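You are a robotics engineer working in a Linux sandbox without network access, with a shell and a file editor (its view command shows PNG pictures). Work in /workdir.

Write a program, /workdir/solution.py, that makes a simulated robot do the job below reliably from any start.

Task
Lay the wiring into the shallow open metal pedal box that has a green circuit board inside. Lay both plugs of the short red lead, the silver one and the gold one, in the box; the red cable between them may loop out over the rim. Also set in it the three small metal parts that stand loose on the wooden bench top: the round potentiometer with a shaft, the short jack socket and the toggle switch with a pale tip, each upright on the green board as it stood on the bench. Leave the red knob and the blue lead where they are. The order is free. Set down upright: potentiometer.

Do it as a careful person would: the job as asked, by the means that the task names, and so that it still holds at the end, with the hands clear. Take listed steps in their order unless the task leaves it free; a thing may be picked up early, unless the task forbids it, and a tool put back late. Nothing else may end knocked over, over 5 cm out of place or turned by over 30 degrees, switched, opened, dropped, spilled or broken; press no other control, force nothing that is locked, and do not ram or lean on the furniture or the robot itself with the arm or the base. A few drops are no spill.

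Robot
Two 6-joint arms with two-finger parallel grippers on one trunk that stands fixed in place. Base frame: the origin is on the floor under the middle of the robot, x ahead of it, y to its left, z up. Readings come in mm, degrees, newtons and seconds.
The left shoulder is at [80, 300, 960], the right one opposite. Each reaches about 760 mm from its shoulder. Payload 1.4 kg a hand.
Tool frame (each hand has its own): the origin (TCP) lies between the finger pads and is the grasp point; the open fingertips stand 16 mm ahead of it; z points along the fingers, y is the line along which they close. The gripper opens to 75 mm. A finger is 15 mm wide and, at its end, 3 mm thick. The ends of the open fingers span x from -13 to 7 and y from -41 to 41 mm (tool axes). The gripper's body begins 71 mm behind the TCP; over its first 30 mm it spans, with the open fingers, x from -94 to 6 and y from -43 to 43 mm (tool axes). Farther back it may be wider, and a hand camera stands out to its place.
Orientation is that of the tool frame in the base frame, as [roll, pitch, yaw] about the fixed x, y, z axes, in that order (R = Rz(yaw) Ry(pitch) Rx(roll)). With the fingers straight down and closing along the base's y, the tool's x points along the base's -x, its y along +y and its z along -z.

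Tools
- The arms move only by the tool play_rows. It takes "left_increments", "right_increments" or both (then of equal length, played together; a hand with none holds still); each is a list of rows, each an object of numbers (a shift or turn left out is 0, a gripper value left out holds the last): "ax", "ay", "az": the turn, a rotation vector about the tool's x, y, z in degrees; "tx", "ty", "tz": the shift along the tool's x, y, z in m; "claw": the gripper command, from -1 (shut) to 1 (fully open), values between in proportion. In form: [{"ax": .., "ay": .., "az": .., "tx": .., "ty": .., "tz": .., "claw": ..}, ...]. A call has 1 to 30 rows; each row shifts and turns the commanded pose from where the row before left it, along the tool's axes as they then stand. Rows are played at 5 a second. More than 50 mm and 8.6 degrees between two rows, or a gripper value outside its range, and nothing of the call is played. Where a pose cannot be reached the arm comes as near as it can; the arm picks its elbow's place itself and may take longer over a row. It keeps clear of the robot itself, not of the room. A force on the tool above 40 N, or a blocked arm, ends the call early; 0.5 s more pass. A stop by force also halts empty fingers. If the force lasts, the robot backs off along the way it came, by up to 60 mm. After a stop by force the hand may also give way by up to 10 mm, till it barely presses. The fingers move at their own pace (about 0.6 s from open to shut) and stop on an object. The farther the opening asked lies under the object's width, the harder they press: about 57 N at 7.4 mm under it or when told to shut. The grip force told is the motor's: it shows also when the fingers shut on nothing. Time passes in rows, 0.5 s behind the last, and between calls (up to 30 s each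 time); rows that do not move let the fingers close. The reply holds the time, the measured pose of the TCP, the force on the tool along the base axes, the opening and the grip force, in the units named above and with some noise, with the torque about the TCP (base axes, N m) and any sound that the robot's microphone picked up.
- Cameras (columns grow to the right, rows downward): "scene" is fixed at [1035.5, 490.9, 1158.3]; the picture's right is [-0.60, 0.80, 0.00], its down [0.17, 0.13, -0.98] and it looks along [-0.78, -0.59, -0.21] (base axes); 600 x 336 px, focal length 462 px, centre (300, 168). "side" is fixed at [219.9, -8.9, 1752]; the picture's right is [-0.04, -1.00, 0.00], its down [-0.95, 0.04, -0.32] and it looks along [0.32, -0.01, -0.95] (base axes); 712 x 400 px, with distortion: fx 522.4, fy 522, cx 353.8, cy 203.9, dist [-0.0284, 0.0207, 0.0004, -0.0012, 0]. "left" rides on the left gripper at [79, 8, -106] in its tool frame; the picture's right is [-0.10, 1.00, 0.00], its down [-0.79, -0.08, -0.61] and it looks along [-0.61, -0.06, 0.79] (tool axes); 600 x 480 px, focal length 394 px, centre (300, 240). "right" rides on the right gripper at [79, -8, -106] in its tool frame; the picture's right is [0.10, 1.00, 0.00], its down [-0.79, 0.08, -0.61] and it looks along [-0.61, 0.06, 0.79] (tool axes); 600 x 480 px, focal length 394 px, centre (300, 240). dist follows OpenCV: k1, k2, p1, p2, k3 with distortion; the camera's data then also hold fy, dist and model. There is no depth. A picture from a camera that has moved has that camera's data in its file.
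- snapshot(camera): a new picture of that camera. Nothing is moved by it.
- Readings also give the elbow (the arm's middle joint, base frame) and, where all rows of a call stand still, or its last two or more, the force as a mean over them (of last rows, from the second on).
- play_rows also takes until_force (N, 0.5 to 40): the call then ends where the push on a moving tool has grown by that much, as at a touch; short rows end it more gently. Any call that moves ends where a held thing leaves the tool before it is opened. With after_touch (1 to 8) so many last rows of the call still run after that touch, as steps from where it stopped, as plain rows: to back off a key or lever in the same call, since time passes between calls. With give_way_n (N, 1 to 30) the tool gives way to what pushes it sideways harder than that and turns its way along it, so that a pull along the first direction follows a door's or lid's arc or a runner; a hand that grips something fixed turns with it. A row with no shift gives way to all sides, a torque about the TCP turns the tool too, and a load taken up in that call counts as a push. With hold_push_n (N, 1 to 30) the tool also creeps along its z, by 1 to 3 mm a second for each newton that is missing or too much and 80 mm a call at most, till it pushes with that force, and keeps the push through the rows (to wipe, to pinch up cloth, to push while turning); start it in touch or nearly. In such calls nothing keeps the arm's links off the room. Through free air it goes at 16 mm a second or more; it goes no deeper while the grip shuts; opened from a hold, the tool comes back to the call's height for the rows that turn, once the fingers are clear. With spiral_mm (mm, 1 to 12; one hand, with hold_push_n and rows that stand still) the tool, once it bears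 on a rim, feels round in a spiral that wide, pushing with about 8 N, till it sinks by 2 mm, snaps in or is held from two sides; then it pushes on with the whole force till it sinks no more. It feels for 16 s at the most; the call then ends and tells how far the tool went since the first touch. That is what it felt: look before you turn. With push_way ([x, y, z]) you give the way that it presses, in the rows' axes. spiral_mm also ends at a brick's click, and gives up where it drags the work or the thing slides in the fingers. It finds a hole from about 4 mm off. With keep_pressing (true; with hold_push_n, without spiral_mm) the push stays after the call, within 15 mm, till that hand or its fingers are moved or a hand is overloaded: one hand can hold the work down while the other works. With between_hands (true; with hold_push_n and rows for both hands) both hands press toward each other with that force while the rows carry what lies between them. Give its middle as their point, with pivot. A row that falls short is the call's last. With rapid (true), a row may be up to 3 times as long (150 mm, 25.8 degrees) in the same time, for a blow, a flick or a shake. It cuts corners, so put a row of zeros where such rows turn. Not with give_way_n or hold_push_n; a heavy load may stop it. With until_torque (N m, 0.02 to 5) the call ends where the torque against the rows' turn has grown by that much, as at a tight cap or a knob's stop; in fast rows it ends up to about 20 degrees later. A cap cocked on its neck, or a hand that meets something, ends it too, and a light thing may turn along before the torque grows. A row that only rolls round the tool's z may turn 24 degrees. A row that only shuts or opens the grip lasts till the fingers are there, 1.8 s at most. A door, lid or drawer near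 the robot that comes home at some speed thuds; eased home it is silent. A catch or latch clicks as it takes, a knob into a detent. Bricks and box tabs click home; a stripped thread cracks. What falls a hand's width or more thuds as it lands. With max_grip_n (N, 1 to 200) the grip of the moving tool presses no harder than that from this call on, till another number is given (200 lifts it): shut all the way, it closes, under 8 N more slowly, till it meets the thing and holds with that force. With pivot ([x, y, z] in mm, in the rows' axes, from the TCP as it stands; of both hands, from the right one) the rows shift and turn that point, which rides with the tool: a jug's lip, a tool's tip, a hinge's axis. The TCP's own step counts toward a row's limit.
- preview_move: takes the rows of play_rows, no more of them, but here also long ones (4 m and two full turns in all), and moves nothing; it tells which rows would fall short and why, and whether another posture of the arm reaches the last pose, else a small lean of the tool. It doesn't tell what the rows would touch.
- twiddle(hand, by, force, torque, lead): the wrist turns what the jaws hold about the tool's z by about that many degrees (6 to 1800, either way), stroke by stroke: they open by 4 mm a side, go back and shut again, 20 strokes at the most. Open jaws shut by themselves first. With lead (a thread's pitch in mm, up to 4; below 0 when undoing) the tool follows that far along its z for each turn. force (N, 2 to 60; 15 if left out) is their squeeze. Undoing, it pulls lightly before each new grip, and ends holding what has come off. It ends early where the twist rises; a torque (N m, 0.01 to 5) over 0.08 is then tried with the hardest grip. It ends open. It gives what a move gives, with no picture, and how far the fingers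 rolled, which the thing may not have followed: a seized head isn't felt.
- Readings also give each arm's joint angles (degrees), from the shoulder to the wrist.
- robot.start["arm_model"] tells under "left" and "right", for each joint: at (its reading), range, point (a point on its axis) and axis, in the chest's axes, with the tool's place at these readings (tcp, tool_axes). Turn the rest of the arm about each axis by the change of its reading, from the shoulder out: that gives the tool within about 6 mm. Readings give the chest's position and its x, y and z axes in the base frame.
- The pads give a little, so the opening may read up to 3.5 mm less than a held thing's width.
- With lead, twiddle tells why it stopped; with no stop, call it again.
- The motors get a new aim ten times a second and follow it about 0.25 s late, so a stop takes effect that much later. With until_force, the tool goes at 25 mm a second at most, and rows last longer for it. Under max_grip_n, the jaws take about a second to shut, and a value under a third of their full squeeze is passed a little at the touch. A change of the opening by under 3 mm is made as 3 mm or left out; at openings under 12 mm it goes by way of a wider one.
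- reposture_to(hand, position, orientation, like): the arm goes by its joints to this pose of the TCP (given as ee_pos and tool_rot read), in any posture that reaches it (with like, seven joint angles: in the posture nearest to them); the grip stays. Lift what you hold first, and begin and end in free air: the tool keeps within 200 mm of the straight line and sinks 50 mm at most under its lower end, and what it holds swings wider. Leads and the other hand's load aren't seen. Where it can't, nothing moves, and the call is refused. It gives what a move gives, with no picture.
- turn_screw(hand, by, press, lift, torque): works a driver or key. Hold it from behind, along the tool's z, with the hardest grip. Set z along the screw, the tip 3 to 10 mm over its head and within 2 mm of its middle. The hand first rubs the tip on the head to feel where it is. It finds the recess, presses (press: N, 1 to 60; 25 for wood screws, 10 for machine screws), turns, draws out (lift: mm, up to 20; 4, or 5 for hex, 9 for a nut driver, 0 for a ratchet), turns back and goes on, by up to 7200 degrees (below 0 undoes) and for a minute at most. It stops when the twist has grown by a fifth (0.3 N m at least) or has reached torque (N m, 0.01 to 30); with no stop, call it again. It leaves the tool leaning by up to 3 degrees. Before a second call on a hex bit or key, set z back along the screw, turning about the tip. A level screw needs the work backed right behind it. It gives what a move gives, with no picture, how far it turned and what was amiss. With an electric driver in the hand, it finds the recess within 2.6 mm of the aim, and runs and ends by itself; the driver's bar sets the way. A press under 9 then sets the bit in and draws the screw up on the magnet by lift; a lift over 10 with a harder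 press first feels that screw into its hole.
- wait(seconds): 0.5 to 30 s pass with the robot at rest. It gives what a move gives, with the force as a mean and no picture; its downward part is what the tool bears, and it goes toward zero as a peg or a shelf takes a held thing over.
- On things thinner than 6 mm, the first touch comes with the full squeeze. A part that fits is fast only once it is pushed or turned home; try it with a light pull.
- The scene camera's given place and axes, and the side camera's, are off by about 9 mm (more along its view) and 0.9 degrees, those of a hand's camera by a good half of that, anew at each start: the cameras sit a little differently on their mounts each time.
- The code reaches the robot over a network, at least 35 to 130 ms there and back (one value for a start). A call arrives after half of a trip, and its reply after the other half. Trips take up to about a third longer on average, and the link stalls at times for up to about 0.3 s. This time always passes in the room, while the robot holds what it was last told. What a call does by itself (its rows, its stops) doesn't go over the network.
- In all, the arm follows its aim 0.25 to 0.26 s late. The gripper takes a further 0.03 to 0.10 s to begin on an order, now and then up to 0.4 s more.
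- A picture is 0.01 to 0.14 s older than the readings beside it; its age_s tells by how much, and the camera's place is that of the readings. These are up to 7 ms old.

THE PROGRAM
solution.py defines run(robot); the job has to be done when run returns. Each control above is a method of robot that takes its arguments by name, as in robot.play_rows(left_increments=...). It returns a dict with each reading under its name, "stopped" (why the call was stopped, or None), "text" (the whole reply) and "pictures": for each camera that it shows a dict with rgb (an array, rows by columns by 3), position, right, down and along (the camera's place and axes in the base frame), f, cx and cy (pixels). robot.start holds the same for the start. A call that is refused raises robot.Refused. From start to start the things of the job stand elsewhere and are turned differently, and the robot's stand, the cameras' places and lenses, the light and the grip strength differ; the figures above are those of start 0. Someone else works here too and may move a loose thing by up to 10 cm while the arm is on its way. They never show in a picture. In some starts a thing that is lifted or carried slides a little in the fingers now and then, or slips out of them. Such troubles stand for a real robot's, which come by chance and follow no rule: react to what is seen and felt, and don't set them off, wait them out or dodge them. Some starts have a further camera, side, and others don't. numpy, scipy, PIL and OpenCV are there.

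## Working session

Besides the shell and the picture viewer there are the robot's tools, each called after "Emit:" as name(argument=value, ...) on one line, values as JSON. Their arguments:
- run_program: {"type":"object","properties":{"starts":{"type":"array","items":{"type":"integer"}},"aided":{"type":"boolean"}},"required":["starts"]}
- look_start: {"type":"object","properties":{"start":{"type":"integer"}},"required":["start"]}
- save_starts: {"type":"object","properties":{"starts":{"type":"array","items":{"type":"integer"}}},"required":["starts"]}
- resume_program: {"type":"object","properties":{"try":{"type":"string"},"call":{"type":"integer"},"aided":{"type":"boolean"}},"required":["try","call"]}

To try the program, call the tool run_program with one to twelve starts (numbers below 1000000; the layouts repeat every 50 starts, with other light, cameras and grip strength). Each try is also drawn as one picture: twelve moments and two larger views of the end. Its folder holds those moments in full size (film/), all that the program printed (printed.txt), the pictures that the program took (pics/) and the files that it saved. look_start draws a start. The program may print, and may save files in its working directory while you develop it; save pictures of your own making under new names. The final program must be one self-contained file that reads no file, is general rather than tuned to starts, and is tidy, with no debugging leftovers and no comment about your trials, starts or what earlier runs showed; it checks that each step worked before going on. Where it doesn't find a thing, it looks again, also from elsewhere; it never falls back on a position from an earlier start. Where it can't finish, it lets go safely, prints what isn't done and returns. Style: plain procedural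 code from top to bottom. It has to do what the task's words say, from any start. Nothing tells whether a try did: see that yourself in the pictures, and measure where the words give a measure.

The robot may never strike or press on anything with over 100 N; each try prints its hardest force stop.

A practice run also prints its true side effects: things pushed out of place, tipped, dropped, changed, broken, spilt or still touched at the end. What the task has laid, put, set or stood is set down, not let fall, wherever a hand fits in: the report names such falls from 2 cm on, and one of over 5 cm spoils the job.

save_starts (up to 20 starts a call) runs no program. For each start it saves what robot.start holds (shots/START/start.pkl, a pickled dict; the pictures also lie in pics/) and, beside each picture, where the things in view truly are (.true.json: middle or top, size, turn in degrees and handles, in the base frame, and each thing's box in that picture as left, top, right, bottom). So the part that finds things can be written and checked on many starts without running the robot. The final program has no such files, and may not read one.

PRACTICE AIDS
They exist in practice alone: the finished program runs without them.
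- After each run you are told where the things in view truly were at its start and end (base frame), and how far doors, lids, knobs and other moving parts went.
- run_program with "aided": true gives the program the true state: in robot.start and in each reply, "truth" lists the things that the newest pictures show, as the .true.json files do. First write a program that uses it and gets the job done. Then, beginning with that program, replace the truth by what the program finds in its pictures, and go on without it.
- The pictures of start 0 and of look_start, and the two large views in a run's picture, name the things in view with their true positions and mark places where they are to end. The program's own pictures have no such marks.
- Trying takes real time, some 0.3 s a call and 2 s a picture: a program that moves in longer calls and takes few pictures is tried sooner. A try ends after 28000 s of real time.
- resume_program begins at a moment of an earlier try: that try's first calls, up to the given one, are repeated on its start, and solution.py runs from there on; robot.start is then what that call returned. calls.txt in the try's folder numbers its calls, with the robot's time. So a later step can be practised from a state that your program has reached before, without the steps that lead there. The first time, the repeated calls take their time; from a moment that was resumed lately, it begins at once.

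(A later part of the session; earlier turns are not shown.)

```bash
cd /workdir && ls && wc -l src/*.py && cat build.sh final.sh && cat src/a_head.py src/b_arm.py
```

```text
build.sh
dev
final.sh
keep_v1.py
m.png
m1.png
m2.png
m3.png
pics
runs
shots
solution.py
src
start0
summ.py
  122 src/a_head.py
  194 src/b_arm.py
  285 src/c_see.py
  144 src/d_find.py
  190 src/e_plan.py
  308 src/f_job.py
 1243 total
#!/bin/bash
cd /workdir; cat src/a_head.py src/b_arm.py src/c_see.py src/d_find.py src/e_plan.py src/f_job.py dev/hooks.py > solution.py; python -c "import ast;ast.parse(open('solution.py').read())" && echo built
#!/bin/bash
cd /workdir; python - <<'P'
import re,ast
text=''.join(open('src/%s.py'%n).read() for n in ('a_head','b_arm','c_see','d_find','e_plan','f_job'))
lines=[l for l in text.split('\n') if not l.lstrip().startswith('note(') and not l.endswith('# dev')]
text=re.sub(r'\n{4,}','\n\n\n','\n'.join(lines)).rstrip()+'\n'
ast.parse(text); assert 'note(' not in text and 'err(' not in text
open('solution.py','w').write(text); print('final',len(text.split('\n')),'lines, longest',max(map(len,text.split('\n'))))
P
"""Lay the red lead's plugs in the pedal box and stand the three loose parts on its board.

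Both hands first find the box and calibrate their arm and camera on the board's resistors.
Each thing is then found, gripped, carried, set down and checked with the hand cameras.
Lengths are mm and a pose is (position, rotation matrix). Heights count from BENCH; the
calibration measures how each arm really stands to it.
"""
import itertools

import cv2
import numpy as np
from scipy.optimize import least_squares
from scipy.spatial.transform import Rotation

BENCH = 860.0
UP = np.array([0.0, 0.0, 1.0])
DOWNWARD = np.diag([-1.0, 1.0, -1.0])
SIDE = {"left": 1, "right": -1}

# The box in its own frame: half length, half width and height.
RIM = np.array([60.0, 47.5, 30.0])
BOARD = np.array([50.0, 38.0, 27.5])
RESISTORS = np.array([[36 - 12 * i, 26 - 11 * j, 29.3] for j in range(3) for i in range(7)])
RESISTOR_COLOURS = np.array([(i + j) % 3 for j in range(3) for i in range(7)])
POSTS = np.array([[-30.0, -22.0, 40.0], [30.0, -22.0, 40.0]])

# Each thing is a stack of cylinders (from, to, radius, colour) along its axis; its pose is
# (origin, axis). Cues are places on the axis whose colour gives it away. It is gripped at
# `grip` on the axis, where it is `width` thick, and needs `room` beside a plug's fingers.
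THINGS = {
    "jack": {
        "shape": [(0, 3.7, 8.65, "brown"), (3.7, 16, 4.55, "grey"), (9, 11, 6.4, "metal"), (16, 16.1, 2.8, "dark")],
        "cues": [(14, "grey"), (2, "brown")], "grip": 15.5, "width": 9.5, "room": 19},
    "potentiometer": {
        "shape": [(0, 10.6, 11.8, "metal"), (10.6, 19, 4.4, "brass"), (19, 30, 2.7, "grey")],
        "cues": [(16, "brass"), (29, "grey")], "grip": 31.5, "width": 6, "room": 24},
    "toggle": {
        "shape": [(0, 15.6, 10.5, None), (15.6, 23, 5.55, "metal"), (23, 39.6, 3.5, "pale")],
        "block": [9, 7, 7.8], "cues": [(27, "pale"), (37, "pale")], "grip": 36.5, "width": 7.5, "room": 29},
    "silver plug": {
        "shape": [(-47.2, -20.4, 3.1, "grey"), (-20.4, 19.1, 7.22, "grey"), (19.1, 30, 3.85, "dark"), (30, 41, 3.25, "red")],
        "cues": [(37, "red"), (0, "grey"), (-35, "grey")], "grip": 2, "width": 15},
    "gold plug": {
        "shape": [(-47.2, -20.4, 3.1, "grey"), (-20.4, 19.1, 7.22, "brass"), (19.1, 30, 3.85, "dark"), (30, 41, 3.25, "red")],
        "cues": [(37, "red"), (0, "brass"), (-35, "grey")], "grip": 2, "width": 15},
}
PARTS = ("jack", "potentiometer", "toggle")
PLUGS = ("silver plug", "gold plug")
PLUG_RADIUS = 7.5

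# The hand in its tool frame.
TIP = np.array([6.0, 1.0, 16.0])
PAD = np.array([-4.5, 0.0, 8.0])
PAD_END = np.array([2.5, 0.0, 12.5])
CAMERA = np.array([79.0, 0.0, -106.0])

# How far a joint trails its command when it turns backward and forward.
FRICTION = np.radians([[-0.15, -0.45, -0.45, -0.3, -0.22, -0.22], [0.15, 0.8, 0.3, 0.3, 0.22, 0.22]])

ARM = {}
WORLD = {}
SEEN = {}
GOAL = {}
GRIPS = {name: [] for name in THINGS}
PLACED = []
RANDOM = np.random.default_rng(0)


class Trouble(Exception):
    """A step did not work out."""


# ---------------------------------------------------------------- geometry

def rot(vector):
    return cv2.Rodrigues(np.asarray(vector, float))[0]


def unrot(R):
    return Rotation.from_matrix(R).as_rotvec()


def turn(degrees):
    return rot(UP * np.radians(degrees))


def heading(vector):
    return np.degrees(np.arctan2(vector[1], vector[0]))


def wrap(degrees, period=360):
    return (degrees + period / 2) % period - period / 2


def norm(vectors):
    return np.linalg.norm(vectors, axis=-1)


def unit(vectors):
    return vectors / (norm(vectors)[..., None] + 1e-9)


def level(degrees):
    """Level unit vectors with these headings."""
    angle = np.radians(degrees)
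    return np.stack([np.cos(angle), np.sin(angle), np.zeros_like(angle)], -1)


def angle_between(a, b):
    return np.degrees(np.arccos(np.clip((a * b).sum(-1), -1, 1)))


def ramp(value, middle, width):
    return np.clip((value - middle) / width + 0.5, 0, 1)


def tool_axes(azimuth, tilt, lean=0):
    """Fingers pointing `tilt` from the vertical toward `azimuth`; `lean` rolls them about that way."""
    angles = np.stack(np.broadcast_arrays(azimuth, lean, -tilt), -1)
    return Rotation.from_euler("ZXY", angles, degrees=True).as_matrix() @ DOWNWARD


# ---------------------------------------------------------------- arm model

def set_up_arm(hand, start):
    model = start["arm_model"][hand]
    base, shoulder, _, elbow, pitch, yaw, roll = np.array(model["point"]) + start["chest position"]
    axis = np.array(model["axis"][6])
    wrist = roll + axis * ((yaw - roll) @ axis)
    tcp = np.array(model["tcp"]) + start["chest position"]
    arm = ARM[hand] = {
        "base": np.array([base[0], base[1], shoulder[2]]),
        "links": [norm((shoulder - base)[:2]), norm(elbow - shoulder), norm(pitch - elbow), norm(wrist - pitch)],
        "tcp": np.array(model["tool_axes"]) @ (tcp - wrist),
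        "errors": np.zeros(13), "mount": np.zeros(3), "sightings": [], "load": None,
    }
    take_readings(hand, start)
    arm["command"] = arm["read"]
    arm["wrist_limit"] = arm["q"][3] + np.radians(model["range"][4][1] - model["at"][4])


def take_readings(hand, reply):
    arm = ARM[hand]
    R = Rotation.from_euler("xyz", reply[hand + "_tool_rot"], degrees=True).as_matrix()
    arm["read"] = np.array(reply[hand + "_ee_pos"]), R
    arm["q"] = joints(hand, *arm["read"])
    arm["width"] = reply[hand + "_width"]


def joints(hand, p, R):
    """Angles (base, upper arm's rise, elbow bend, wrist bend, yaw, roll) for one pose or many."""
    arm = ARM[hand]
    offset, upper, fore, link = arm["links"]
    w = p - R @ arm["tcp"] - arm["base"]
    base = np.arctan2(w[..., 1], w[..., 0])
    M = R @ DOWNWARD
    c, s = np.cos(base)[..., None], np.sin(base)[..., None]
    outward, across = c * M[..., 0, :] + s * M[..., 1, :], c * M[..., 1, :] - s * M[..., 0, :]
    lean = -np.arctan2(outward[..., 2], M[..., 2, 2])
    r = norm(w[..., :2]) - offset - link * np.sin(lean)
    z = w[..., 2] + link * np.cos(lean)
    bend = np.arccos(np.clip((r * r + z * z - upper ** 2 - fore ** 2) / (2 * upper * fore), -1, 1))
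    rise = np.arctan2(z, r) + np.arctan2(fore * np.sin(bend), upper + fore * np.cos(bend))
    return np.stack([base, rise, bend, rise - bend + np.pi / 2 - lean,
                     -np.arcsin(np.clip(across[..., 2], -1, 1)), np.arctan2(across[..., 0], across[..., 1])], -1)


def forward(hand, q):
    arm = ARM[hand]
    offset, upper, fore, link = arm["links"]
    angles = np.array([q[1], q[1] - q[2], q[1] - q[2] - q[3]])
    lengths = np.array([upper, fore, link])
    plane = rot(UP * q[0])
    R = plane @ rot([0, -angles[2] - np.pi / 2, 0]) @ rot([q[4], 0, 0]) @ rot(UP * q[5]) @ DOWNWARD
    wrist = arm["base"] + plane @ [offset + lengths @ np.cos(angles), 0, lengths @ np.sin(angles)]
    return wrist + R @ arm["tcp"], R


def joint_error(q, errors):
    """True minus read angles: an offset in each joint and the sag of those that bear weight."""
    upper, fore, hand = np.cos([q[1], q[1] - q[2], q[1] - q[2] - q[3]])
    sag = errors[6:9] * [1.0 - upper, fore - 0.8, hand - 0.5]
    return np.radians(errors[:6] + np.r_[0, sag, 0, 0])


def true_pose(hand, q=None, errors=None):
    arm = ARM[hand]
    q = arm["q"] if q is None else q
    errors = arm["errors"] if errors is None else errors
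    p, R = forward(hand, q + joint_error(q, errors))
    return p + UP * errors[9], R


def joints_for(hand, p, R):
    """The angles that will be read when the tool truly has this pose."""
    errors = ARM[hand]["errors"]
    q = joints(hand, p - UP * errors[9], R)
    return q - joint_error(q, errors)


def slack(hand, p, R):
    """Degrees left to the nearest joint limit, for one pose or many; negative out of reach."""
    arm = ARM[hand]
    q = np.degrees(joints(hand, p - UP * arm["errors"][9], R))
    bend = q[..., 2]
    q = q - arm["errors"][:6]
    return np.min([np.minimum(bend, q[..., 2]) - 16, np.degrees(arm["wrist_limit"]) - 3 - q[..., 3],
                   110 - q[..., 1], 140 - q[..., 2], 70 - abs(q[..., 4]), 110 - abs(q[..., 5])], axis=0)


# ---------------------------------------------------------------- motion

def play(robot, hand, poses, width=None, **options):
    """Command these poses one row each; Trouble if the arm is stopped. Fingers narrow only from half way on."""
    arm, rows = ARM[hand], []
    for (p0, R0), (p, R) in zip([arm["command"]] + poses, poses):
        step = np.r_[R0.T @ (p - p0) / 1000, np.degrees(unrot(R0.T @ R))]
        rows.append(dict(zip(("tx", "ty", "tz", "ax", "ay", "az"), step.tolist())))
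    if width is not None:
        rows[len(rows) // 2 if width < arm["width"] else 0]["claw"] = float(np.clip(width / 37.5 - 1, -1, 1))
    for first in range(0, len(rows), 30):
        try:
            reply = robot.play_rows(**{hand + "_increments": rows[first:first + 30]}, **options)
        except robot.Refused as refusal:
            raise Trouble(f"a move of the {hand} arm was refused ({refusal})")
        take_readings(hand, reply)
        arm["command"] = poses[:first + 30][-1]
        if reply["stopped"] or norm(arm["read"][0] - arm["command"][0]) > 30:
            arm["command"] = arm["read"]
            raise Trouble(f"the {hand} arm was stopped ({reply['stopped']})")


def run_through(robot, hand, path, width=None):
    """Follow joint waypoints, leading each joint a little to make up for its friction."""
    now = joints(hand, *ARM[hand]["command"])
    lead = now - ARM[hand]["q"]
    poses = []
    for before, q in zip([ARM[hand]["q"]] + path, path):
        lead = np.clip(lead + (q - before), *FRICTION)
        poses.append(forward(hand, q + lead))
    play(robot, hand, poses, width)


def lowest(p, R):
    return np.minimum((p + R @ TIP)[..., 2], (p + R @ CAMERA)[..., 2] - 20)


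def raised(hand, q, p, height):
    """Joint angles after the shoulder alone has lifted the tool from p by about this height."""
    return q + np.multiply.outer(height / norm((p - ARM[hand]["base"])[..., :2]), np.eye(6)[1])


def above(hand, p, R, height):
    return true_pose(hand, raised(hand, joints_for(hand, p, R), p, height))


def travel(robot, hand, p, R, width=None, pace=30):
    """Swing to a pose, never under the lower of the two ends and just over what is in the way."""
    direct = np.linspace(ARM[hand]["q"], joints_for(hand, p, R), 40)
    ps, Rs = map(np.array, zip(*[true_pose(hand, q) for q in direct]))
    lifts = lift_over(hand, ps, Rs, max(ARM[hand]["width"], width or 0))
    lifts = np.minimum(np.maximum.accumulate(lifts), np.maximum.accumulate(lifts[::-1])[::-1])
    lifts = (lifts - np.maximum(norm((ps[:, None] - ps)[..., :2]) - 8, 0)).max(1)
    lifts = np.maximum(lifts, lowest(ps, Rs)[[0, -1]].min() - lowest(ps, Rs))
    path = np.vstack([direct[0], raised(hand, direct, ps, lifts), direct[-1]])
    poses = [true_pose(hand, q) for q in path]
    times = np.cumsum([0] + [max(norm(p1 - p0) / pace, np.degrees(norm(unrot(R1 @ R0.T))) / 5, 1e-6)
                             for (p0, R0), (p1, R1) in zip(poses, poses[1:])])
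    shares = np.linspace(0, 1, int(1.25 * times[-1]) + 3)[1:]
    moments = times[-1] * (shares + shares ** 2 * (3 - 2 * shares)) / 2
    run_through(robot, hand, list(np.transpose([np.interp(moments, times, angles) for angles in path.T])), width)


def glide(robot, hand, p, R, width=None, pace=8):
    """Move along a straight line."""
    p0, R0 = true_pose(hand)
    twist = unrot(R @ R0.T)
    count = int(max(norm(p - p0) / pace, np.degrees(norm(twist)) / 3)) + 1
    shares = np.linspace(0, 1, count + 1)[1:]
    run_through(robot, hand, [joints_for(hand, p0 + (p - p0) * s, rot(twist * s) @ R0) for s in shares], width)


def settle(robot, hand, p, across, height):
    """Nudge the command until the tool rests at a position; never upward, where friction makes it leap."""
    arm = ARM[hand]
    for attempt in range(6):
        miss, (now, R) = np.minimum(p - true_pose(hand)[0], [np.inf, np.inf, 0]), arm["command"]
        if norm(miss[:2]) < across and -miss[2] < height or norm(now - arm["read"][0]) > 14:
            return
        play(robot, hand, [(now + 0.7 * miss * min(1, 6 / norm(miss)), R)])


def rise(robot, hand, height):
    """Lift the hand until the readings show that it has gained this height."""
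    top = true_pose(hand)[0][2] + height
    for attempt in range(3):
        p, R = true_pose(hand)
        if p[2] < top:
            glide(robot, hand, *above(hand, p, R, top - p[2] + 6), pace=5)


def set_fingers(robot, hand, width, **options):
    """Work the fingers with the shoulder's pull taken off; their opening afterwards tells what they hold."""
    for attempt in range(2):
        q = joints(hand, *ARM[hand]["command"])
        q[1] = ARM[hand]["q"][1]
        try:
            return play(robot, hand, [forward(hand, q)] * 4, width, **options)
        except Trouble:
            continue


def park(robot, hand):
    travel(robot, hand, ARM[hand]["base"] + [250, 70 * SIDE[hand], 60], tool_axes(10 * SIDE[hand], 25))
```

```bash
cd /workdir && cat src/f_job.py
```

```text
# ---------------------------------------------------------------- looking for things

def locate(robot, hand, name, place):
    """Look closely around a place, from other sides if need be; tell whether the thing is there."""
    hints = []
    for swivel in (0, 25, -25):
        target = np.r_[place[:2], BENCH + 10]
        if look_pose(hand, target, 200, swivel) is None:
            continue
        p, u, score = search(look_at(robot, hand, target, 200, swivel), name, place, 160)
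        note('locate', name, swivel, p, u, round(score, 2), err(robot, name, p, u))
        if score > 0.5 or score > 0.33 and any(norm(p - hint) < 8 for hint in hints):
            SEEN[name] = p, u
            return True
        if score > 0.25:
            place = p
            hints.append(p)
    return False


def find(robot, hand, name, also=()):
    """Find a thing where it was last seen, else by looking over the bench, noting others on the way."""
    if name in SEEN and locate(robot, hand, name, SEEN[name][0]):
        return
    missing = [other for other in also if other not in SEEN and other != name] + [name]
    places = [[x, y * SIDE[hand], BENCH] for y in (200, 20, 340, -140) for x in (420, 630)]
    for place in [WORLD["box"][0] + [0, 170 * SIDE[hand], 0]] + places:
        view = look_at(robot, hand, place, 300)
        for other, (p, _, score) in [(other, search(view, other, place, 220)) for other in missing]:
            note('survey', place, other, p, round(score, 2), err(robot, other, p, _))
            if score > 0.25 and locate(robot, hand, other, p):
                missing.remove(other)
        if not missing:
            return
    if name in missing:
        raise Trouble(f"the {name} is not to be found")


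def track(robot, hand, name):
    """Measure a thing again from close by; gives the score of the match."""
    p, u, score = refine(look(robot, hand), name, *SEEN[name], (2.5, 2.5, 2), (4, 4, 5) if name in PLUGS else (0, 0, 0))
    note('track', name, p - SEEN[name][0], round(score, 2), err(robot, name, p, u))
    if score > 0.3:
        SEEN[name] = p, u
    return score


def green_fits(view):
    """Whether the green in a view lies where the board is taken to be."""
    p, R = WORLD["box"]
    grid = np.mgrid[-64:65:2, -52:53:2, :1].reshape(3, -1).T + UP * BOARD[2]
    green, inset = sample(view["green"], project(view, p + grid @ R.T)), (BOARD - abs(grid))[:, :2].min(1)
    return green[inset > 0].mean() > 0.1 and green[inset < -4].sum() < 0.075 * green[inset > 0].sum()


def follow_box(view):
    """Take over the box's place from a view, moving its contents and goals along; tell whether it shows."""
    p0, R0 = WORLD["box"]
    p, R, count = fit_board(view, p0, R0)
    note('box', count, green_fits(view), p + R[:, 2] * BOARD[2] - p0 - UP * BOARD[2], np.degrees(unrot(R @ R0.T)))
    if count < 30:
        if green_fits(view):
            return True
        box = find_board(view, 36)
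        if box is None:
            return False
        p, R = box
    p, R = np.r_[(p + R[:, 2] * BOARD[2])[:2], BENCH], turn(heading(R[:, 0]))
    for poses in (SEEN, GOAL):
        for name, (place, axis) in poses.items():
            if over_box(place) > 0:
                poses[name] = p + R @ R0.T @ (place - p0), R @ R0.T @ axis
    WORLD["box"] = p, R
    return True


def is_in_place(name):
    p, u = SEEN[name]
    if name in PLUGS:
        return over_box(p + np.outer([-44, 18], u)).min() > 0
    return over_box(p) > 9 and u[2] > 0.95


def inspect_box(robot, hand):
    """Check that the box and all that was put in it are still there; what is not has to be done again."""
    unseen, box_seen = list(PLACED), False
    for swivel, distance in ((0, 215), (25, 200), (-25, 200), (0, 300)):
        view = look_at(robot, hand, WORLD["box"][0] + UP * BOARD[2], distance, swivel)
        box_seen |= follow_box(view)
        for name in list(unseen):
            p, u, score = search(view, name, SEEN[name][0], 20)
            note('inspect', name, swivel, None if p is None else p - SEEN[name][0], round(score, 2), err(robot, name, p, u))
            if score > 0.38:
                SEEN[name] = p, u
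                unseen.remove(name)
        if box_seen and not unseen:
            break
    PLACED[:] = [name for name in PLACED if name not in unseen and is_in_place(name)]


# ---------------------------------------------------------------- handling

def approach(robot, hand, name, tilt):
    """Bring the open fingers over a thing that keeps its place; gives their axes."""
    for attempt in range(5):
        R, width = plan_grasp(hand, name, tilt)
        before = grip_point(name)
        hover = above(hand, before - R @ pad(name), R, 38)
        travel(robot, hand, *hover, width, pace=20)
        note('grasp', name, 'tilt', round(tilt), round(angle_between(R[:, 2], -UP)), 'az', round(heading(R[:, 2])), 'w', width)
        if track(robot, hand, name) > 0.3:
            if norm(grip_point(name) - before) < 5:
                return R
        else:
            find(robot, hand, name)
            if norm(grip_point(name) - before) < 7:
                travel(robot, hand, *hover, width, pace=20)
                return R
    raise Trouble(f"the {name} does not keep still")


def pick_up(robot, hand, name, tilt):
    R = approach(robot, hand, name, tilt)
    for attempt in range(3):
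        target = grip_point(name) - R @ pad(name)
        if attempt:
            glide(robot, hand, target + UP * 14, R, pace=5)
        glide(robot, hand, target, R, pace=5)
        settle(robot, hand, target, 1.5, 1.2)
        note('at grasp', true_pose(hand)[0] - target)
        if track(robot, hand, name) < 0.12:
            raise Trouble(f"the {name} is not between the fingers")
        miss = grip_point(name) - R @ pad(name) - true_pose(hand)[0]
        if norm(miss[:2]) < 3.5 and abs(miss[2]) < 3:
            break
    if norm(miss) > 7:
        raise Trouble(f"the fingers do not get down to the {name}")
    set_fingers(robot, hand, 0, max_grip_n=40 if name in PLUGS else 30)
    p, R = true_pose(hand)
    axis = unit((SEEN[name][1] @ R) * [1, 0, 1])
    ARM[hand]["load"] = name, ((grip_point(name) - p) @ R) * [1, 0, 1] - axis * THINGS[name]["grip"], axis
    note('closed', ARM[hand]["width"], ARM[hand]["load"][1])
    GRIPS[name].append(R[:, 1])
    if abs(ARM[hand]["width"] - THINGS[name]["width"]) > 4.2:
        let_go(robot, hand)
        raise Trouble(f"the fingers got no proper hold of the {name}")
    rise(robot, hand, 8)
    check_grip(hand)


def is_holding(hand):
    return ARM[hand]["load"] is not None and ARM[hand]["width"] > 2


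def check_grip(hand):
    if not is_holding(hand):
        raise Trouble(f"the {ARM[hand]['load'][0]} is not in the fingers")


def measure_load(view):
    """See how the thing sits in the fingers; a match that does not lie between them is ignored."""
    hand = view["hand"]
    name, origin, axis = ARM[hand]["load"]
    p, R = true_pose(hand, view["q"])
    seen, u, score = refine(view, name, p + R @ origin, R @ axis, (1.5, 1.5, 4), (3, 3, 3))
    note('load', name, 1, seen - p - R @ origin, u, round(angle_between(u, R @ axis)), round(score, 2), ARM[hand]["width"], err(None, name, seen, u))
    origin, axis = (seen - p) @ R, u @ R
    if score > 0.2 and (abs(origin + axis * THINGS[name]["grip"] - pad(name)) < [12, 3.5, 12]).all():
        ARM[hand]["load"] = name, origin, axis


def touch_down(robot, hand, p):
    """Lower the hand onto a position, or until what it holds bears on something."""
    arm = ARM[hand]
    for step in range(25):
        miss, (now, R) = p - true_pose(hand)[0], arm["command"]
        if miss[2] > -1.5:
            return
        before = arm["read"][0][2]
        move = np.clip(miss * [0.5, 0.5, 0.8], [-2, -2, -4], 2)
        play(robot, hand, [(now + move / 2, R), (now + move, R)])
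        if before - arm["read"][0][2] < 0.7 and arm["read"][0][2] - arm["command"][0][2] > 10:
            play(robot, hand, [(arm["read"][0] - UP * 4, R)])
            return


def set_down(robot, hand):
    """Carry the load to its goal and let go of it there."""
    name = ARM[hand]["load"][0]
    target, R = plan_release(hand, *ARM[hand]["load"], *GOAL[name])
    for attempt in range(3):
        travel(robot, hand, *above(hand, target, R, 18), pace=12)
        check_grip(hand)
        view, before = look(robot, hand), target
        measure_load(view)
        if over_box(GOAL[name][0]) > 0 and not follow_box(view):
            travel(robot, hand, *above(hand, target, R, 40), pace=12)
            if not follow_box(look(robot, hand)):
                raise Trouble("the box is no longer where it was")
        target, R = plan_release(hand, *ARM[hand]["load"], *GOAL[name])
        if norm(target - before) < 7:
            break
    note('release', name, 'tilt', round(angle_between(R[:, 2], -UP)), 'az', round(heading(R[:, 2])), 'miss', round(angle_between(R @ ARM[hand]["load"][2], GOAL[name][1])))
    glide(robot, hand, target + UP * 10, R, pace=5)
    settle(robot, hand, target + UP * 10, 1.2, 5)
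    glide(robot, hand, target + UP * 3, R, pace=3)
    touch_down(robot, hand, target)
    check_grip(hand)
    note('touched', true_pose(hand)[0] - target)
    measure_load(look(robot, hand))  # dev
    note('   truth', err(robot, name, *GOAL[name]))
    if true_pose(hand)[0][2] > target[2] + 6:
        rise(robot, hand, 12)
        raise Trouble(f"something is in the way of the {name}")
    let_go(robot, hand)
    SEEN[name] = GOAL[name]


def let_go(robot, hand):
    arm = ARM[hand]
    set_fingers(robot, hand, max(arm["width"] + 12, 16))
    arm["load"] = None
    rise(robot, hand, 27)


def recover(robot, hand):
    """After trouble, put back what is still held, note where a lost thing fell, and lift the hand clear."""
    arm = ARM[hand]
    if is_holding(hand):
        name = arm["load"][0]
        GOAL[name] = SEEN[name]
        if tried(set_down, robot, hand):
            return
    if arm["load"]:
        name, origin, axis = arm["load"]
        p, R = true_pose(hand)
        SEEN[name] = np.r_[(p + R @ origin)[:2], SEEN[name][0][2]], SEEN[name][1]
        if is_holding(hand):
            tried(touch_down, robot, hand, p - UP * 100)
        let_go(robot, hand)
    else:
        rise(robot, hand, 27)


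# ---------------------------------------------------------------- the job

def tried(step, *arguments):
    """Run a step; tell whether it worked, and print why if it did not."""
    try:
        step(*arguments)
        return True
    except Trouble as trouble:
        print("Trouble:", trouble)
        note('TROUBLE', trouble)
        return False


def start_up(robot):
    for hand in SIDE:
        set_up_arm(hand, robot.start)
        make_view(hand, robot.start["pictures"][hand])
    for hand in SIDE:
        p, R = true_pose(hand)
        glide(robot, hand, p + [-30, 0, 90], R, pace=25)
        park(robot, hand)
    calibrate(robot, "right")
    park(robot, "right")
    calibrate(robot, "left")


def put_in(robot, hand, name):
    """Put a thing in the box, unless it is found there in a place that leaves room for the rest."""
    find(robot, hand, name, PARTS[::-1] if name in PARTS else PLUGS[::-1])
    layout, gap = plan_layout(name)
    if not is_in_place(name) or plan_layout()[1] < min(gap - 4, 0):
        GOAL[name] = layout[name]
        note('layout', round(gap, 1), layout[name][0], round(heading(layout[name][1])))
        pick_up(robot, hand, name, plan_tilt(hand, name, *GOAL[name]))
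        set_down(robot, hand)
    PLACED.append(name)


def choose_hand(name):
    """The left hand takes the parts and the right one the plugs, unless a thing lies too far from it."""
    hand = "left" if name in PARTS else "right"
    if name not in SEEN:
        return hand
    return min(SIDE, key=lambda other: max(norm((SEEN[name][0] - ARM[other]["base"])[:2]), 655) - (other == hand))


def run(robot):
    tries = dict.fromkeys(THINGS, 5 if tried(start_up, robot) else 0)
    hand = "left"
    while waiting := [name for name in THINGS if name not in PLACED and tries[name]]:
        name = waiting[0]
        tries[name] -= 1
        if hand != choose_hand(name):
            tried(park, robot, hand)
            hand = choose_hand(name)
        note('=====', name, robot.t, robot.n)
        if not tried(put_in, robot, hand, name):
            tried(recover, robot, hand)
        tried(inspect_box, robot, hand)
    tried(park, robot, hand)
    for name in THINGS:
        print(f"The {name} is in the box." if name in PLACED else f"Not done: the {name} is not in the box.")
```

```bash
cd /workdir && cat src/c_see.py src/d_find.py
```

```text
# ---------------------------------------------------------------- pictures

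def camera_pose(hand, view, errors=None):
    """Where the camera truly stood for a view."""
    arm = ARM[hand]
    errors = arm["errors"] if errors is None else errors
    p, R = true_pose(hand, view["q"], errors)
    return p + R @ (view["offset"] + arm["mount"]), R @ rot(np.radians(errors[10:])) @ view["axes"]


def look(robot, hand):
    """Take a picture; a view holds it with its camera and the colour maps the finders use."""
    return make_view(hand, robot.snapshot(camera=hand)["pictures"][hand])


def make_view(hand, picture):
    arm = ARM[hand]
    axes = Rotation.from_matrix(np.array([picture[k] for k in ("right", "down", "along")]).T).as_matrix()
    if "camera" not in arm:
        p, R = arm["read"]
        arm["camera"] = R.T @ (picture["position"] - p), R.T @ axes
    offset, mounting = arm["camera"]
    R = axes @ mounting.T
    rgb = cv2.GaussianBlur(picture["rgb"].astype(np.float32), (0, 0), 0.7)
    logs = np.log(rgb + 8)
    red, yellow = logs[..., 0] - logs[..., 1], logs[..., 1] - logs[..., 2]
    lighter = logs[..., 1] - cv2.blur(logs[..., 1], (21, 21))
    view = {
        "hand": hand, "q": joints(hand, picture["position"] - R @ offset, R), "offset": offset, "axes": mounting,
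        "f": picture["f"], "centre": np.array([picture["cx"], picture["cy"]]) - 0.5, "width": arm["width"],
        "rgb": rgb, "green": ramp(-red, 0.25, 0.25) * ramp(yellow, 0.25, 0.15),
        "dots": [ramp(red, 0.4, 0.3), ramp(-yellow, 0, 0.3) * ramp(-red, 0.12, 0.1),
                 ramp(-abs(red - 0.14), -0.24, 0.18) * ramp(yellow, 0.14, 0.1) * ramp(lighter, 0, 0.3)],
    }
    view["eye"], view["R"] = camera_pose(hand, view)
    view["colours"], view["edges"] = colour_maps(red, yellow, logs[..., 1]), edge_maps(rgb)
    return view


def colour_maps(red, yellow, light):
    """How well each pixel fits each colour, judged against the wood in the same picture."""
    wood = (abs(red - 0.33) < 0.22) & (abs(yellow - 0.47) < 0.27)
    wood |= wood.mean() < 0.01
    red, yellow, light = (image - np.median(image[wood]) for image in (red, yellow, light))
    plain = ramp(-abs(red + 0.22), -0.33, 0.15) * ramp(-abs(yellow + 0.25), -0.4, 0.15)
    grey = ramp(-red - yellow, 0.25, 0.25) * plain * ramp(light, -1.1, 0.4)
    return {
        "wood": ramp(-np.hypot(red, yellow), -0.16, 0.1) * ramp(light, -1.1, 0.4),
        "grey": grey, "metal": np.maximum(grey, 0.4 * plain), "pale": grey * ramp(light, -0.5, 0.6),
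        "brass": ramp(yellow, 0.15, 0.2) * ramp(-abs(red - 0.05), -0.3, 0.15),
        "brown": ramp(red, -0.03, 0.15) * ramp(-red, -0.45, 0.2) * ramp(-light, 0.4, 0.4),
        "dark": ramp(-light, 0.5, 0.5) * plain, "red": ramp(red, 0.35, 0.3),
    }


def edge_maps(rgb):
    """Each pixel's edge as a vector of twice its direction, sharp and blurred."""
    red, green, blue = cv2.split(np.log(rgb + 20))
    layers = np.dstack([(red + green + blue) / 3, 1.5 * (red - green), 1.5 * (green - blue)])
    gx, gy = (cv2.Sobel(layers, cv2.CV_32F, *order, scale=1 / 8) for order in ((1, 0), (0, 1)))
    xx, yy, xy = (gx * gx).sum(-1), (gy * gy).sum(-1), (gx * gy).sum(-1)
    sharp = np.dstack([yy - xx, -2 * xy]) / (xx + yy + 0.03 ** 2)[..., None]
    return sharp, cv2.GaussianBlur(sharp, (0, 0), 1.8)


def project(view, points):
    local = (np.asarray(points) - view["eye"]) @ view["R"]
    return local[..., :2] / np.maximum(local[..., 2:], 1) * view["f"] + view["centre"]


def on_plane(view, pixels, z):
    flat = (np.asarray(pixels, float) - view["centre"]) / view["f"]
    rays = np.concatenate([flat, np.ones_like(flat[..., :1])], -1) @ view["R"].T
    return view["eye"] + rays * (z - view["eye"][2]) / np.minimum(rays[..., 2:], -1e-3)


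def sample(image, pixels):
    """The image's values at any array of pixel places; zero outside the picture."""
    count = pixels.size // 2
    grid = np.resize(np.float32(pixels), (count // 256 + 1, 256, 2))
    values = cv2.remap(image, grid, None, cv2.INTER_LINEAR).reshape((-1,) + image.shape[2:])
    return values[:count].reshape(pixels.shape[:-1] + image.shape[2:])


def look_pose(hand, target, distance, swivel=0, least_tilt=0):
    """The steepest pose in reach, if any, that shows the target where the fingers leave the picture free."""
    azimuth = heading(target - ARM[hand]["base"]) + swivel
    for extra in range(0, 200, 20):
        for tilt in range(least_tilt, 50, 3):
            R = tool_axes(azimuth, tilt)
            p = target - R @ (CAMERA + (distance + extra) * np.array([-0.34, 0, 0.94]))
            if lowest(p, R) > BENCH + 95 and slack(hand, p, R) > 4:
                return p, R
    return None


def look_at(robot, hand, target, distance, swivel=0, least_tilt=0, width=0):
    pose = look_pose(hand, np.asarray(target, float), distance, swivel, least_tilt)
    if pose is None:
        raise Trouble(f"the {hand} hand cannot look at {np.round(target)}")
    travel(robot, hand, *pose, width)
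    return look(robot, hand)


# ---------------------------------------------------------------- the box and the calibration

def guess_board(view):
    """Rough poses of the box, best first, from matching the board's pattern to the large green patches."""
    _, _, stats, middles = cv2.connectedComponentsWithStats((view["green"] > 0.5).astype(np.uint8))
    grid = np.mgrid[-55:56, -55:56][::-1].transpose(1, 2, 0) * 2.0
    guesses = []
    for patch, lift in itertools.product(1 + np.argsort(-stats[1:, 4])[:2], (-25, 0, 25)):
        middle = on_plane(view, middles[patch], BENCH + BOARD[2] + lift)
        if stats[patch, 4] < 300 or norm(middle - view["eye"]) > 700:
            continue
        pixels = project(view, middle + np.pad(grid, ((0, 0), (0, 0), (0, 1))))
        top = np.dstack([sample(image, pixels) for image in [view["green"]] + view["dots"]])
        top[..., 1:] *= cv2.blur(top[..., 0], (9, 9))[..., None] > 0.3
        for yaw, pattern in board_patterns():
            _, score, _, at = cv2.minMaxLoc(cv2.matchTemplate(top, pattern, cv2.TM_CCORR))
            guesses.append((score, middle + np.r_[(np.array(at) - 20) * 2, -BOARD[2]], turn(yaw)))
    return [guess[1:] for guess in sorted(guesses, key=lambda guess: -guess[0])[:4]]


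def board_patterns():
    if "patterns" not in WORLD:
        grid = np.mgrid[-35:36, -35:36][::-1].transpose(1, 2, 0) * 2.0
        WORLD["patterns"] = []
        for yaw in range(0, 360, 6):
            local = grid @ turn(yaw)[:2, :2]
            spots = np.exp(-((local[:, :, None] - RESISTORS[:, :2]) ** 2 / [32, 18]).sum(-1))
            layers = [np.clip((BOARD[:2] - abs(local)).min(-1) / 4, -1, 1)]
            layers += [spots @ (2.0 + 4 * (RESISTOR_COLOURS == colour)) - 1 for colour in range(3)]
            WORLD["patterns"].append((yaw, np.dstack(layers).astype(np.float32)))
    return WORLD["patterns"]


def board_marks(view, p, R, reach):
    """Resistors and board edges near their expected places: (model point, direction, pixel) each."""
    marks = []
    disc = np.mgrid[-12:13, -12:13].reshape(2, -1).T / 12
    for point, colour in zip(RESISTORS, RESISTOR_COLOURS):
        middle = project(view, p + R @ point)
        steps = project(view, p + (point + np.eye(3)) @ R.T) - middle
        spread = steps * np.array([[4 + reach], [1.5 + reach], [1.5]])
        window = np.linalg.cholesky(2 * spread.T @ spread + 2 * np.eye(2))
        pixels = middle + disc @ window.T
        weight = sample(view["dots"][colour], pixels) * (norm(disc) < 1)
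        area = sum(abs(np.linalg.det(steps[pair])) * size for pair, size in (([0, 1], 24), ([0, 2], 24), ([1, 2], 9)))
        if 0.35 < weight.sum() * np.linalg.det(window) / 144 / area < 1.7:
            marks += [(point, direction, weight @ pixels / weight.sum()) for direction in np.eye(2)]
    green = np.maximum(view["rgb"][..., 1] - view["rgb"][..., 0], 0) * cv2.dilate(view["green"], np.ones((5, 5)))
    eye = R.T @ (view["eye"] - p)
    for axis, sign, share in itertools.product((0, 1), (-1, 1), np.linspace(-0.9, 0.9, 9)):
        if eye[2] - BOARD[2] < 0.55 * (sign * eye[axis] - BOARD[axis]):
            continue
        point = BOARD * ([sign, share, 1] if axis == 0 else [share, sign, 1])
        at, along, out = project(view, p + (point + [np.zeros(3), np.eye(3)[1 - axis], np.eye(3)[axis] * sign]) @ R.T)
        along = (along - at) / norm(along - at)
        out = out - at - along * (along @ (out - at))
        steps = np.arange(-int(norm(out) * reach * 2 + 3), int(norm(out) * reach * 2 + 3) + 0.1, 0.5)
        out /= norm(out)
        pixels = at + steps[:, None] * out + np.arange(-2, 3)[:, None, None] * along
        profile = sample(green, pixels).mean(0)
        drop = profile[:-2] - profile[2:]
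        if inside(view, pixels).all() and drop.max() > 5 and profile[-1] < 0.5 * profile[0]:
            weight = np.maximum(drop - 0.6 * drop.max(), 0) * (abs(np.arange(len(drop)) - drop.argmax()) < 4)
            marks.append((point, out, at + out * (weight @ steps[1:-1]) / weight.sum()))
    return [np.array(column) for column in zip(*marks)]


def inside(view, pixels):
    return ((pixels > 1) & (pixels < np.array(view["rgb"].shape[1::-1]) - 2)).all(-1)


def fit_board(view, p, R, stiffness=0.07):
    """Refine a pose of the box; gives the pose and how many marks agree with it."""
    for reach in (4, 3, 2, 1, 1):
        marks = board_marks(view, p, R, reach)
        if not marks or len(marks[0]) < 12:
            return p, R, 0
        points, directions, pixels = marks

        def misses(x):
            seen = project(view, p + x[:3] + points @ (rot(x[3:] / 100) @ R).T)
            return np.r_[((seen - pixels) * directions).sum(1), x * [0.07, 0.07, 0.07, stiffness, stiffness, 0.07]]

        fit = least_squares(misses, np.zeros(6), loss="cauchy", f_scale=0.6 * reach)
        p, R = p + fit.x[:3], rot(fit.x[3:] / 100) @ R
    return p, R, int((abs(fit.fun[:-6]) < 0.8).sum())


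def find_board(view, enough=52):
    for p, R in guess_board(view):
        p, R, count = fit_board(view, p, R)
        if count >= enough and R[2, 2] > 0.98:
            return p, R
    return None


def measure_fingers(views):
    """Shift of the camera on its mount, from the fingertips that stay dark in all views; None if unclear."""
    view, brightest = views[-1], np.max([view["rgb"] for view in views], axis=(0, 3))
    tips = np.array([[TIP[0], sign * (view["width"] / 2 + TIP[1]), TIP[2]] for sign in (-1, 1)])
    onboard = dict(view, eye=view["offset"], R=view["axes"])
    seen = []
    for tip in tips:
        left, top = np.round(project(onboard, tip)).astype(int) - 45
        patch = cv2.resize(brightest[top:top + 91, left:left + 91], None, fx=3, fy=3)
        ground, finger = np.percentile(patch[:90], 30), np.percentile(patch[-40:], 10)
        _, labels, stats, _ = cv2.connectedComponentsWithStats((patch < (ground + finger) / 2).astype(np.uint8))
        if ground < 1.7 * finger or len(stats) < 2:
            return None
        pixels = np.argwhere(labels == 1 + stats[1:, 4].argmax())[:, ::-1] / 3 + [left - 1 / 3, top - 1 / 3]
        reach = pixels @ -np.array([0.1 * SIDE[view["hand"]], 1]) / 1.005
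        end = pixels[reach > reach.max() - 2]
        if not 2.5 < np.ptp(end[:, 0]) < 10 or end[:, 1].min() < top + 2:
            return None
        seen.append(end.mean(0) - [0, 1])
    fit = least_squares(lambda x: (project(onboard, tips - x) - seen).ravel(), np.zeros(3))
    return fit.x if abs(fit.fun).max() < 2.5 and norm(fit.x) < 35 else None


def fit_calibration():
    """Fit the joint errors of both arms and the box's place to all sightings; gives the worst misfit."""
    hands = [hand for hand in ARM if ARM[hand]["sightings"]]
    spread = np.array([0.7, 1.2, 1.5, 2.5, 2.5, 2.5, 1.2, 1.2, 1.2, 6, 0.5, 0.5, 0.5])
    p0, R0 = WORLD["box"]

    def misses(x):
        p, R = p0 + [x[0], x[1], 0], turn(x[2]) @ R0
        out = []
        for hand, errors in zip(hands, x[3:].reshape(-1, 13)):
            for view, (seen_p, seen_R) in ARM[hand]["sightings"]:
                eye, axes = camera_pose(hand, view, errors)
                out += [(eye + axes @ seen_p - p - UP * BOARD[2]) / 1.2, np.degrees(unrot(axes @ seen_R @ R.T)) / 0.3]
        return np.r_[np.ravel(out), (x[3:].reshape(-1, 13) / spread).ravel()]

    fit = least_squares(misses, np.concatenate([np.zeros(3)] + [ARM[hand]["errors"] for hand in hands]))
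    WORLD["box"] = p0 + [fit.x[0], fit.x[1], 0], turn(fit.x[2]) @ R0
    for hand, errors in zip(hands, fit.x[3:].reshape(-1, 13)):
        ARM[hand]["errors"] = errors
    return abs(fit.fun[:-13 * len(hands)]).max()


def add_sighting(view):
    """Use a view of the box for the calibration, beginning afresh if it contradicts the others."""
    box = find_board(view)
    if box is None:
        return False
    p, R = box
    seen = view["R"].T @ (p + R[:, 2] * BOARD[2] - view["eye"]), view["R"].T @ R
    arm, errors = ARM[view["hand"]], {hand: ARM[hand]["errors"] for hand in ARM}
    arm["sightings"].append((view, seen))
    if "box" not in WORLD or fit_calibration() > 9:
        for hand in ARM:
            ARM[hand].update(errors=errors[hand], sightings=[])
        arm["sightings"].append((view, seen))
        WORLD["box"] = np.r_[p[:2], BENCH], turn(heading(R[:, 0]))
        fit_calibration()
    return True


def calibrate(robot, hand):
    arm = ARM[hand]
    places = [[x, y * SIDE[hand], BENCH] for y in (0, -120, 120) for x in (540, 440, 640)]
    if "box" in WORLD:
        places.insert(0, WORLD["box"][0])
    if not any(add_sighting(look_at(robot, hand, place, 340)) for place in places):
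        raise Trouble("the box is not to be found")
    views, mount = [], None
    for distance, swivel, tilt in ((220, 0, 0), (240, 25, 15), (240, -25, 15), (260, 0, 30), (300, 15, 0), (300, -15, 0),
                                   (200, 10, 25), (200, -10, 25), (200, 40, 0), (200, -40, 0)):
        views.append(look_at(robot, hand, WORLD["box"][0] + UP * BOARD[2], distance, swivel, tilt, 75))
        add_sighting(views[-1])
        if len(views) > 3 and mount is None:
            mount = measure_fingers(views)
        if len(arm["sightings"]) > 3 and mount is not None:
            break
    if len(arm["sightings"]) < 2:
        raise Trouble(f"the {hand} arm cannot be calibrated")
    if mount is not None:
        arm["mount"] = mount
    fit_calibration()
    note('calibrated', hand, len(views), len(arm["sightings"]), mount, arm["errors"], fit_calibration())


# ---------------------------------------------------------------- finding the things

def probes(name):
    """Points on a thing's outline with their directions, and points on each cylinder's skin.

    They are given along the picture's plane, toward the camera and along the thing's axis.
    """
    thing = THINGS[name]
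    if "probes" not in thing:
        points, tangents, skins = [], [], []
        for low, high, radius, colour in thing["shape"]:
            if colour is None:
                continue
            count = int((high - low) / 2.5)
            for z, side in itertools.product(np.linspace(low, high, 2 * count + 1)[1::2], (-1, 1)):
                points.append([side * radius, 0, z])
                tangents.append(UP)
            for z, angle in itertools.product((low, high), np.linspace(5, 365, int(radius / 1.6 + 1.5) * 4, False)):
                points.append(radius * level(angle) + UP * z)
                tangents.append(level(angle + 90))
            skin = [radius * level(np.r_[55, 90, 125]) + UP * z for z in np.linspace(low, high, 7)[1::2] if count]
            skin += [0.7 * radius * level(np.arange(0, 360, 60)) + UP * z for z in (low - 0.1, high + 0.1)]
            skins.append((np.vstack(skin).astype(np.float32), colour))
        thing["probes"] = np.float32(points), np.float32(tangents), skins
        thing["block probes"] = block_probes(np.array(thing.get("block", UP)))
    return thing["probes"]


def unhidden(name, points, rise):
    """Which probes the thing does not hide itself; `rise` is the view's share along its axis."""
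    rise = np.where(abs(rise) < 1e-3, 1e-3, rise).astype(np.float32)[:, None]
    run = np.sqrt(np.maximum(1 - rise * rise, 1e-6))
    across, toward, z = points.T
    free = True
    for low, high, radius, _ in THINGS[name]["shape"]:
        half = np.sqrt(np.maximum((radius - 0.3) ** 2 - across ** 2, 0))
        first, second = (low - z) / rise, (high - z) / rise
        enter = np.maximum(np.maximum(np.minimum(first, second), (-half - toward) / run), 0)
        free &= np.minimum(np.maximum(first, second), (half - toward) / run) - enter < 0.3
    return free


def block_probes(half):
    """Points on the edges of a block, with their directions and the two faces that meet there."""
    signs = list(itertools.product(range(3), (-1, 1), (-1, 1), (-0.75, -0.25, 0.25, 0.75)))
    return np.float32([[half * (np.roll([share, a, b], axis) + UP), np.eye(3)[axis], np.roll([0, a, b], axis)]
                       for axis, a, b, share in signs]).transpose(1, 0, 2)


def match(view, name, p, u, spin=None, blurred=False, coloured=True):
    """How well the thing's outline and colours agree with the picture at each of many poses, 0 to 1."""
    points, tangents, skins = probes(name)
    origin, axis = np.float32((p - view["eye"]) @ view["R"]), np.float32(u @ view["R"])
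    side = unit(np.cross(origin, axis))
    frame = np.stack([side, np.cross(side, axis), axis], 1)
    rise = -(axis * unit(origin)).sum(1)

    def flatten(places, axes):
        local = origin[:, None] + places @ axes
        return local[..., :2] / np.maximum(local[..., 2:], 1)

    def outline(places, directions, axes, shown):
        flat, way = flatten(places, axes), directions @ axes
        dx, dy = np.moveaxis(way[..., :2] - flat * way[..., 2:], -1, 0)
        length = np.hypot(dx, dy) + 1e-6
        edge = sample(view["edges"][blurred], flat * view["f"] + view["centre"])
        agreement = (edge[..., 0] * (dx * dx - dy * dy) + 2 * edge[..., 1] * dx * dy) / length
        return np.array([(shown * agreement).sum(1), (shown * length).sum(1)])

    sums = outline(points, tangents, frame, unhidden(name, points, rise))
    if spin is not None and "block" in THINGS[name]:
        points, tangents, faces = THINGS[name]["block probes"]
        turned = np.float32(Rotation.from_rotvec(np.outer(spin, UP)).as_matrix()) @ frame
        eye = -origin[:, None] @ turned.transpose(0, 2, 1)
        sums += outline(points, tangents, turned, ((eye - points) * faces > 0).any(-1))
    score = np.maximum(sums[0] / sums[1], 0)
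    for skin, colour in skins if coloured else []:
        free = unhidden(name, skin, rise)
        fits = sample(view["colours"][colour], flatten(skin, frame) * view["f"] + view["centre"])
        score *= np.clip(((fits * free).sum(1) + 0.6) / (free.sum(1) + 1) / 0.6, 0.1, 1) ** (1 / len(skins))
    return score


def refine(view, name, p, u, shift, lean):
    """Best pose near a guess, with its score; `shift` and `lean` are how far origin and axis may be off."""
    scale = np.r_[shift, np.radians(lean)]
    middle, spread, spin = np.zeros(6), np.eye(6), None
    for step in range(12):
        tries = middle + RANDOM.normal(size=(400 if step < 2 else 150, 6)) @ spread.T
        tries[0] = middle
        ps, us = p + tries[:, :3] * scale[:3], unit(u + tries[:, 3:] * scale[3:])
        if step > 1:
            spins = np.radians(np.arange(0, 180, 3))
            spin = np.full(len(ps), spins[match(view, name, ps[[0] * 60], us[[0] * 60], spins, step < 5, False).argmax()])
        scores = match(view, name, ps, us, spin, step < 4, step < 4)
        order = np.argsort(0.004 * (tries ** 2).sum(1) - scores)
        best = tries[order[:20]]
        spread = np.linalg.cholesky((best - middle).T @ (best - middle) / 20 + 1e-3 * np.eye(6))
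        middle = best[:8].mean(0)
    return ps[order[0]], us[order[0]], match(view, name, ps, us, spin)[order[0]]


def rest_poses(name):
    """Heights of the origin over the floor, with the axes the thing may have there."""
    if name in PLUGS:
        return [(PLUG_RADIUS, axis) for axis in level(np.arange(0, 360, 8))]
    return [(0, UP)]


def search(view, name, middle, radius):
    """The best pose of a thing resting on the bench or the board near a place, with its score."""
    grid = np.mgrid[-radius:radius:2.5, -radius:radius:2.5, :1].reshape(3, -1).T
    grid = grid[norm(grid) < radius] + np.r_[middle[:2], BENCH]
    grid[over_box(grid) > 0, 2] += BOARD[2]
    around = project(view, grid[:, None] + 24 * level(np.arange(0, 360, 30)))
    likely = (sample(view["colours"]["wood"], around).mean(1) > 0.35) | (over_box(grid) > 0)
    for other in set(SEEN) - {name}:
        likely &= norm(grid - SEEN[other][0]) > 12
    grid = grid[likely & inside(view, project(view, grid + UP * 8)) & (norm(grid - view["eye"]) < 480)]
    cues = [(z, cv2.dilate(view["colours"][colour], np.ones((7, 7)))) for z, colour in THINGS[name]["cues"]]
    poses = [np.zeros((0, 6))]
    for height, axis in rest_poses(name):
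        places = grid + UP * height
        for z, colour in cues:
            places = places[sample(colour, project(view, places[:, None] + z * axis))[:, 0] > 0.5]
        poses.append(np.c_[places, np.tile(axis, (len(places), 1))])
    poses = np.vstack(poses)
    found = [(None, None, 0)]
    if len(poses):
        chunks = np.array_split(poses, len(poses) // 2000 + 1)
        scores = np.concatenate([match(view, name, chunk[:, :3], chunk[:, 3:], blurred=True) for chunk in chunks])
        while len(found) < 5 and scores.max() > 0.08:
            p, u = poses[scores.argmax()].reshape(2, 3)
            found.append(refine(view, name, p, u, (2, 2, 1.5 if over_box(p) < 0 else 0.8), (4, 4, 4) if name in PLUGS else (0, 0, 0)))
            scores[norm(poses[:, :3] - p) < 8] = 0
    return max(found, key=lambda pose: pose[2])


def over_box(points):
    """How far places lie inside the box's rim; negative outside."""
    p, R = WORLD["box"]
    return (RIM[:2] - abs((points - p) @ R)[..., :2]).min(-1)
```

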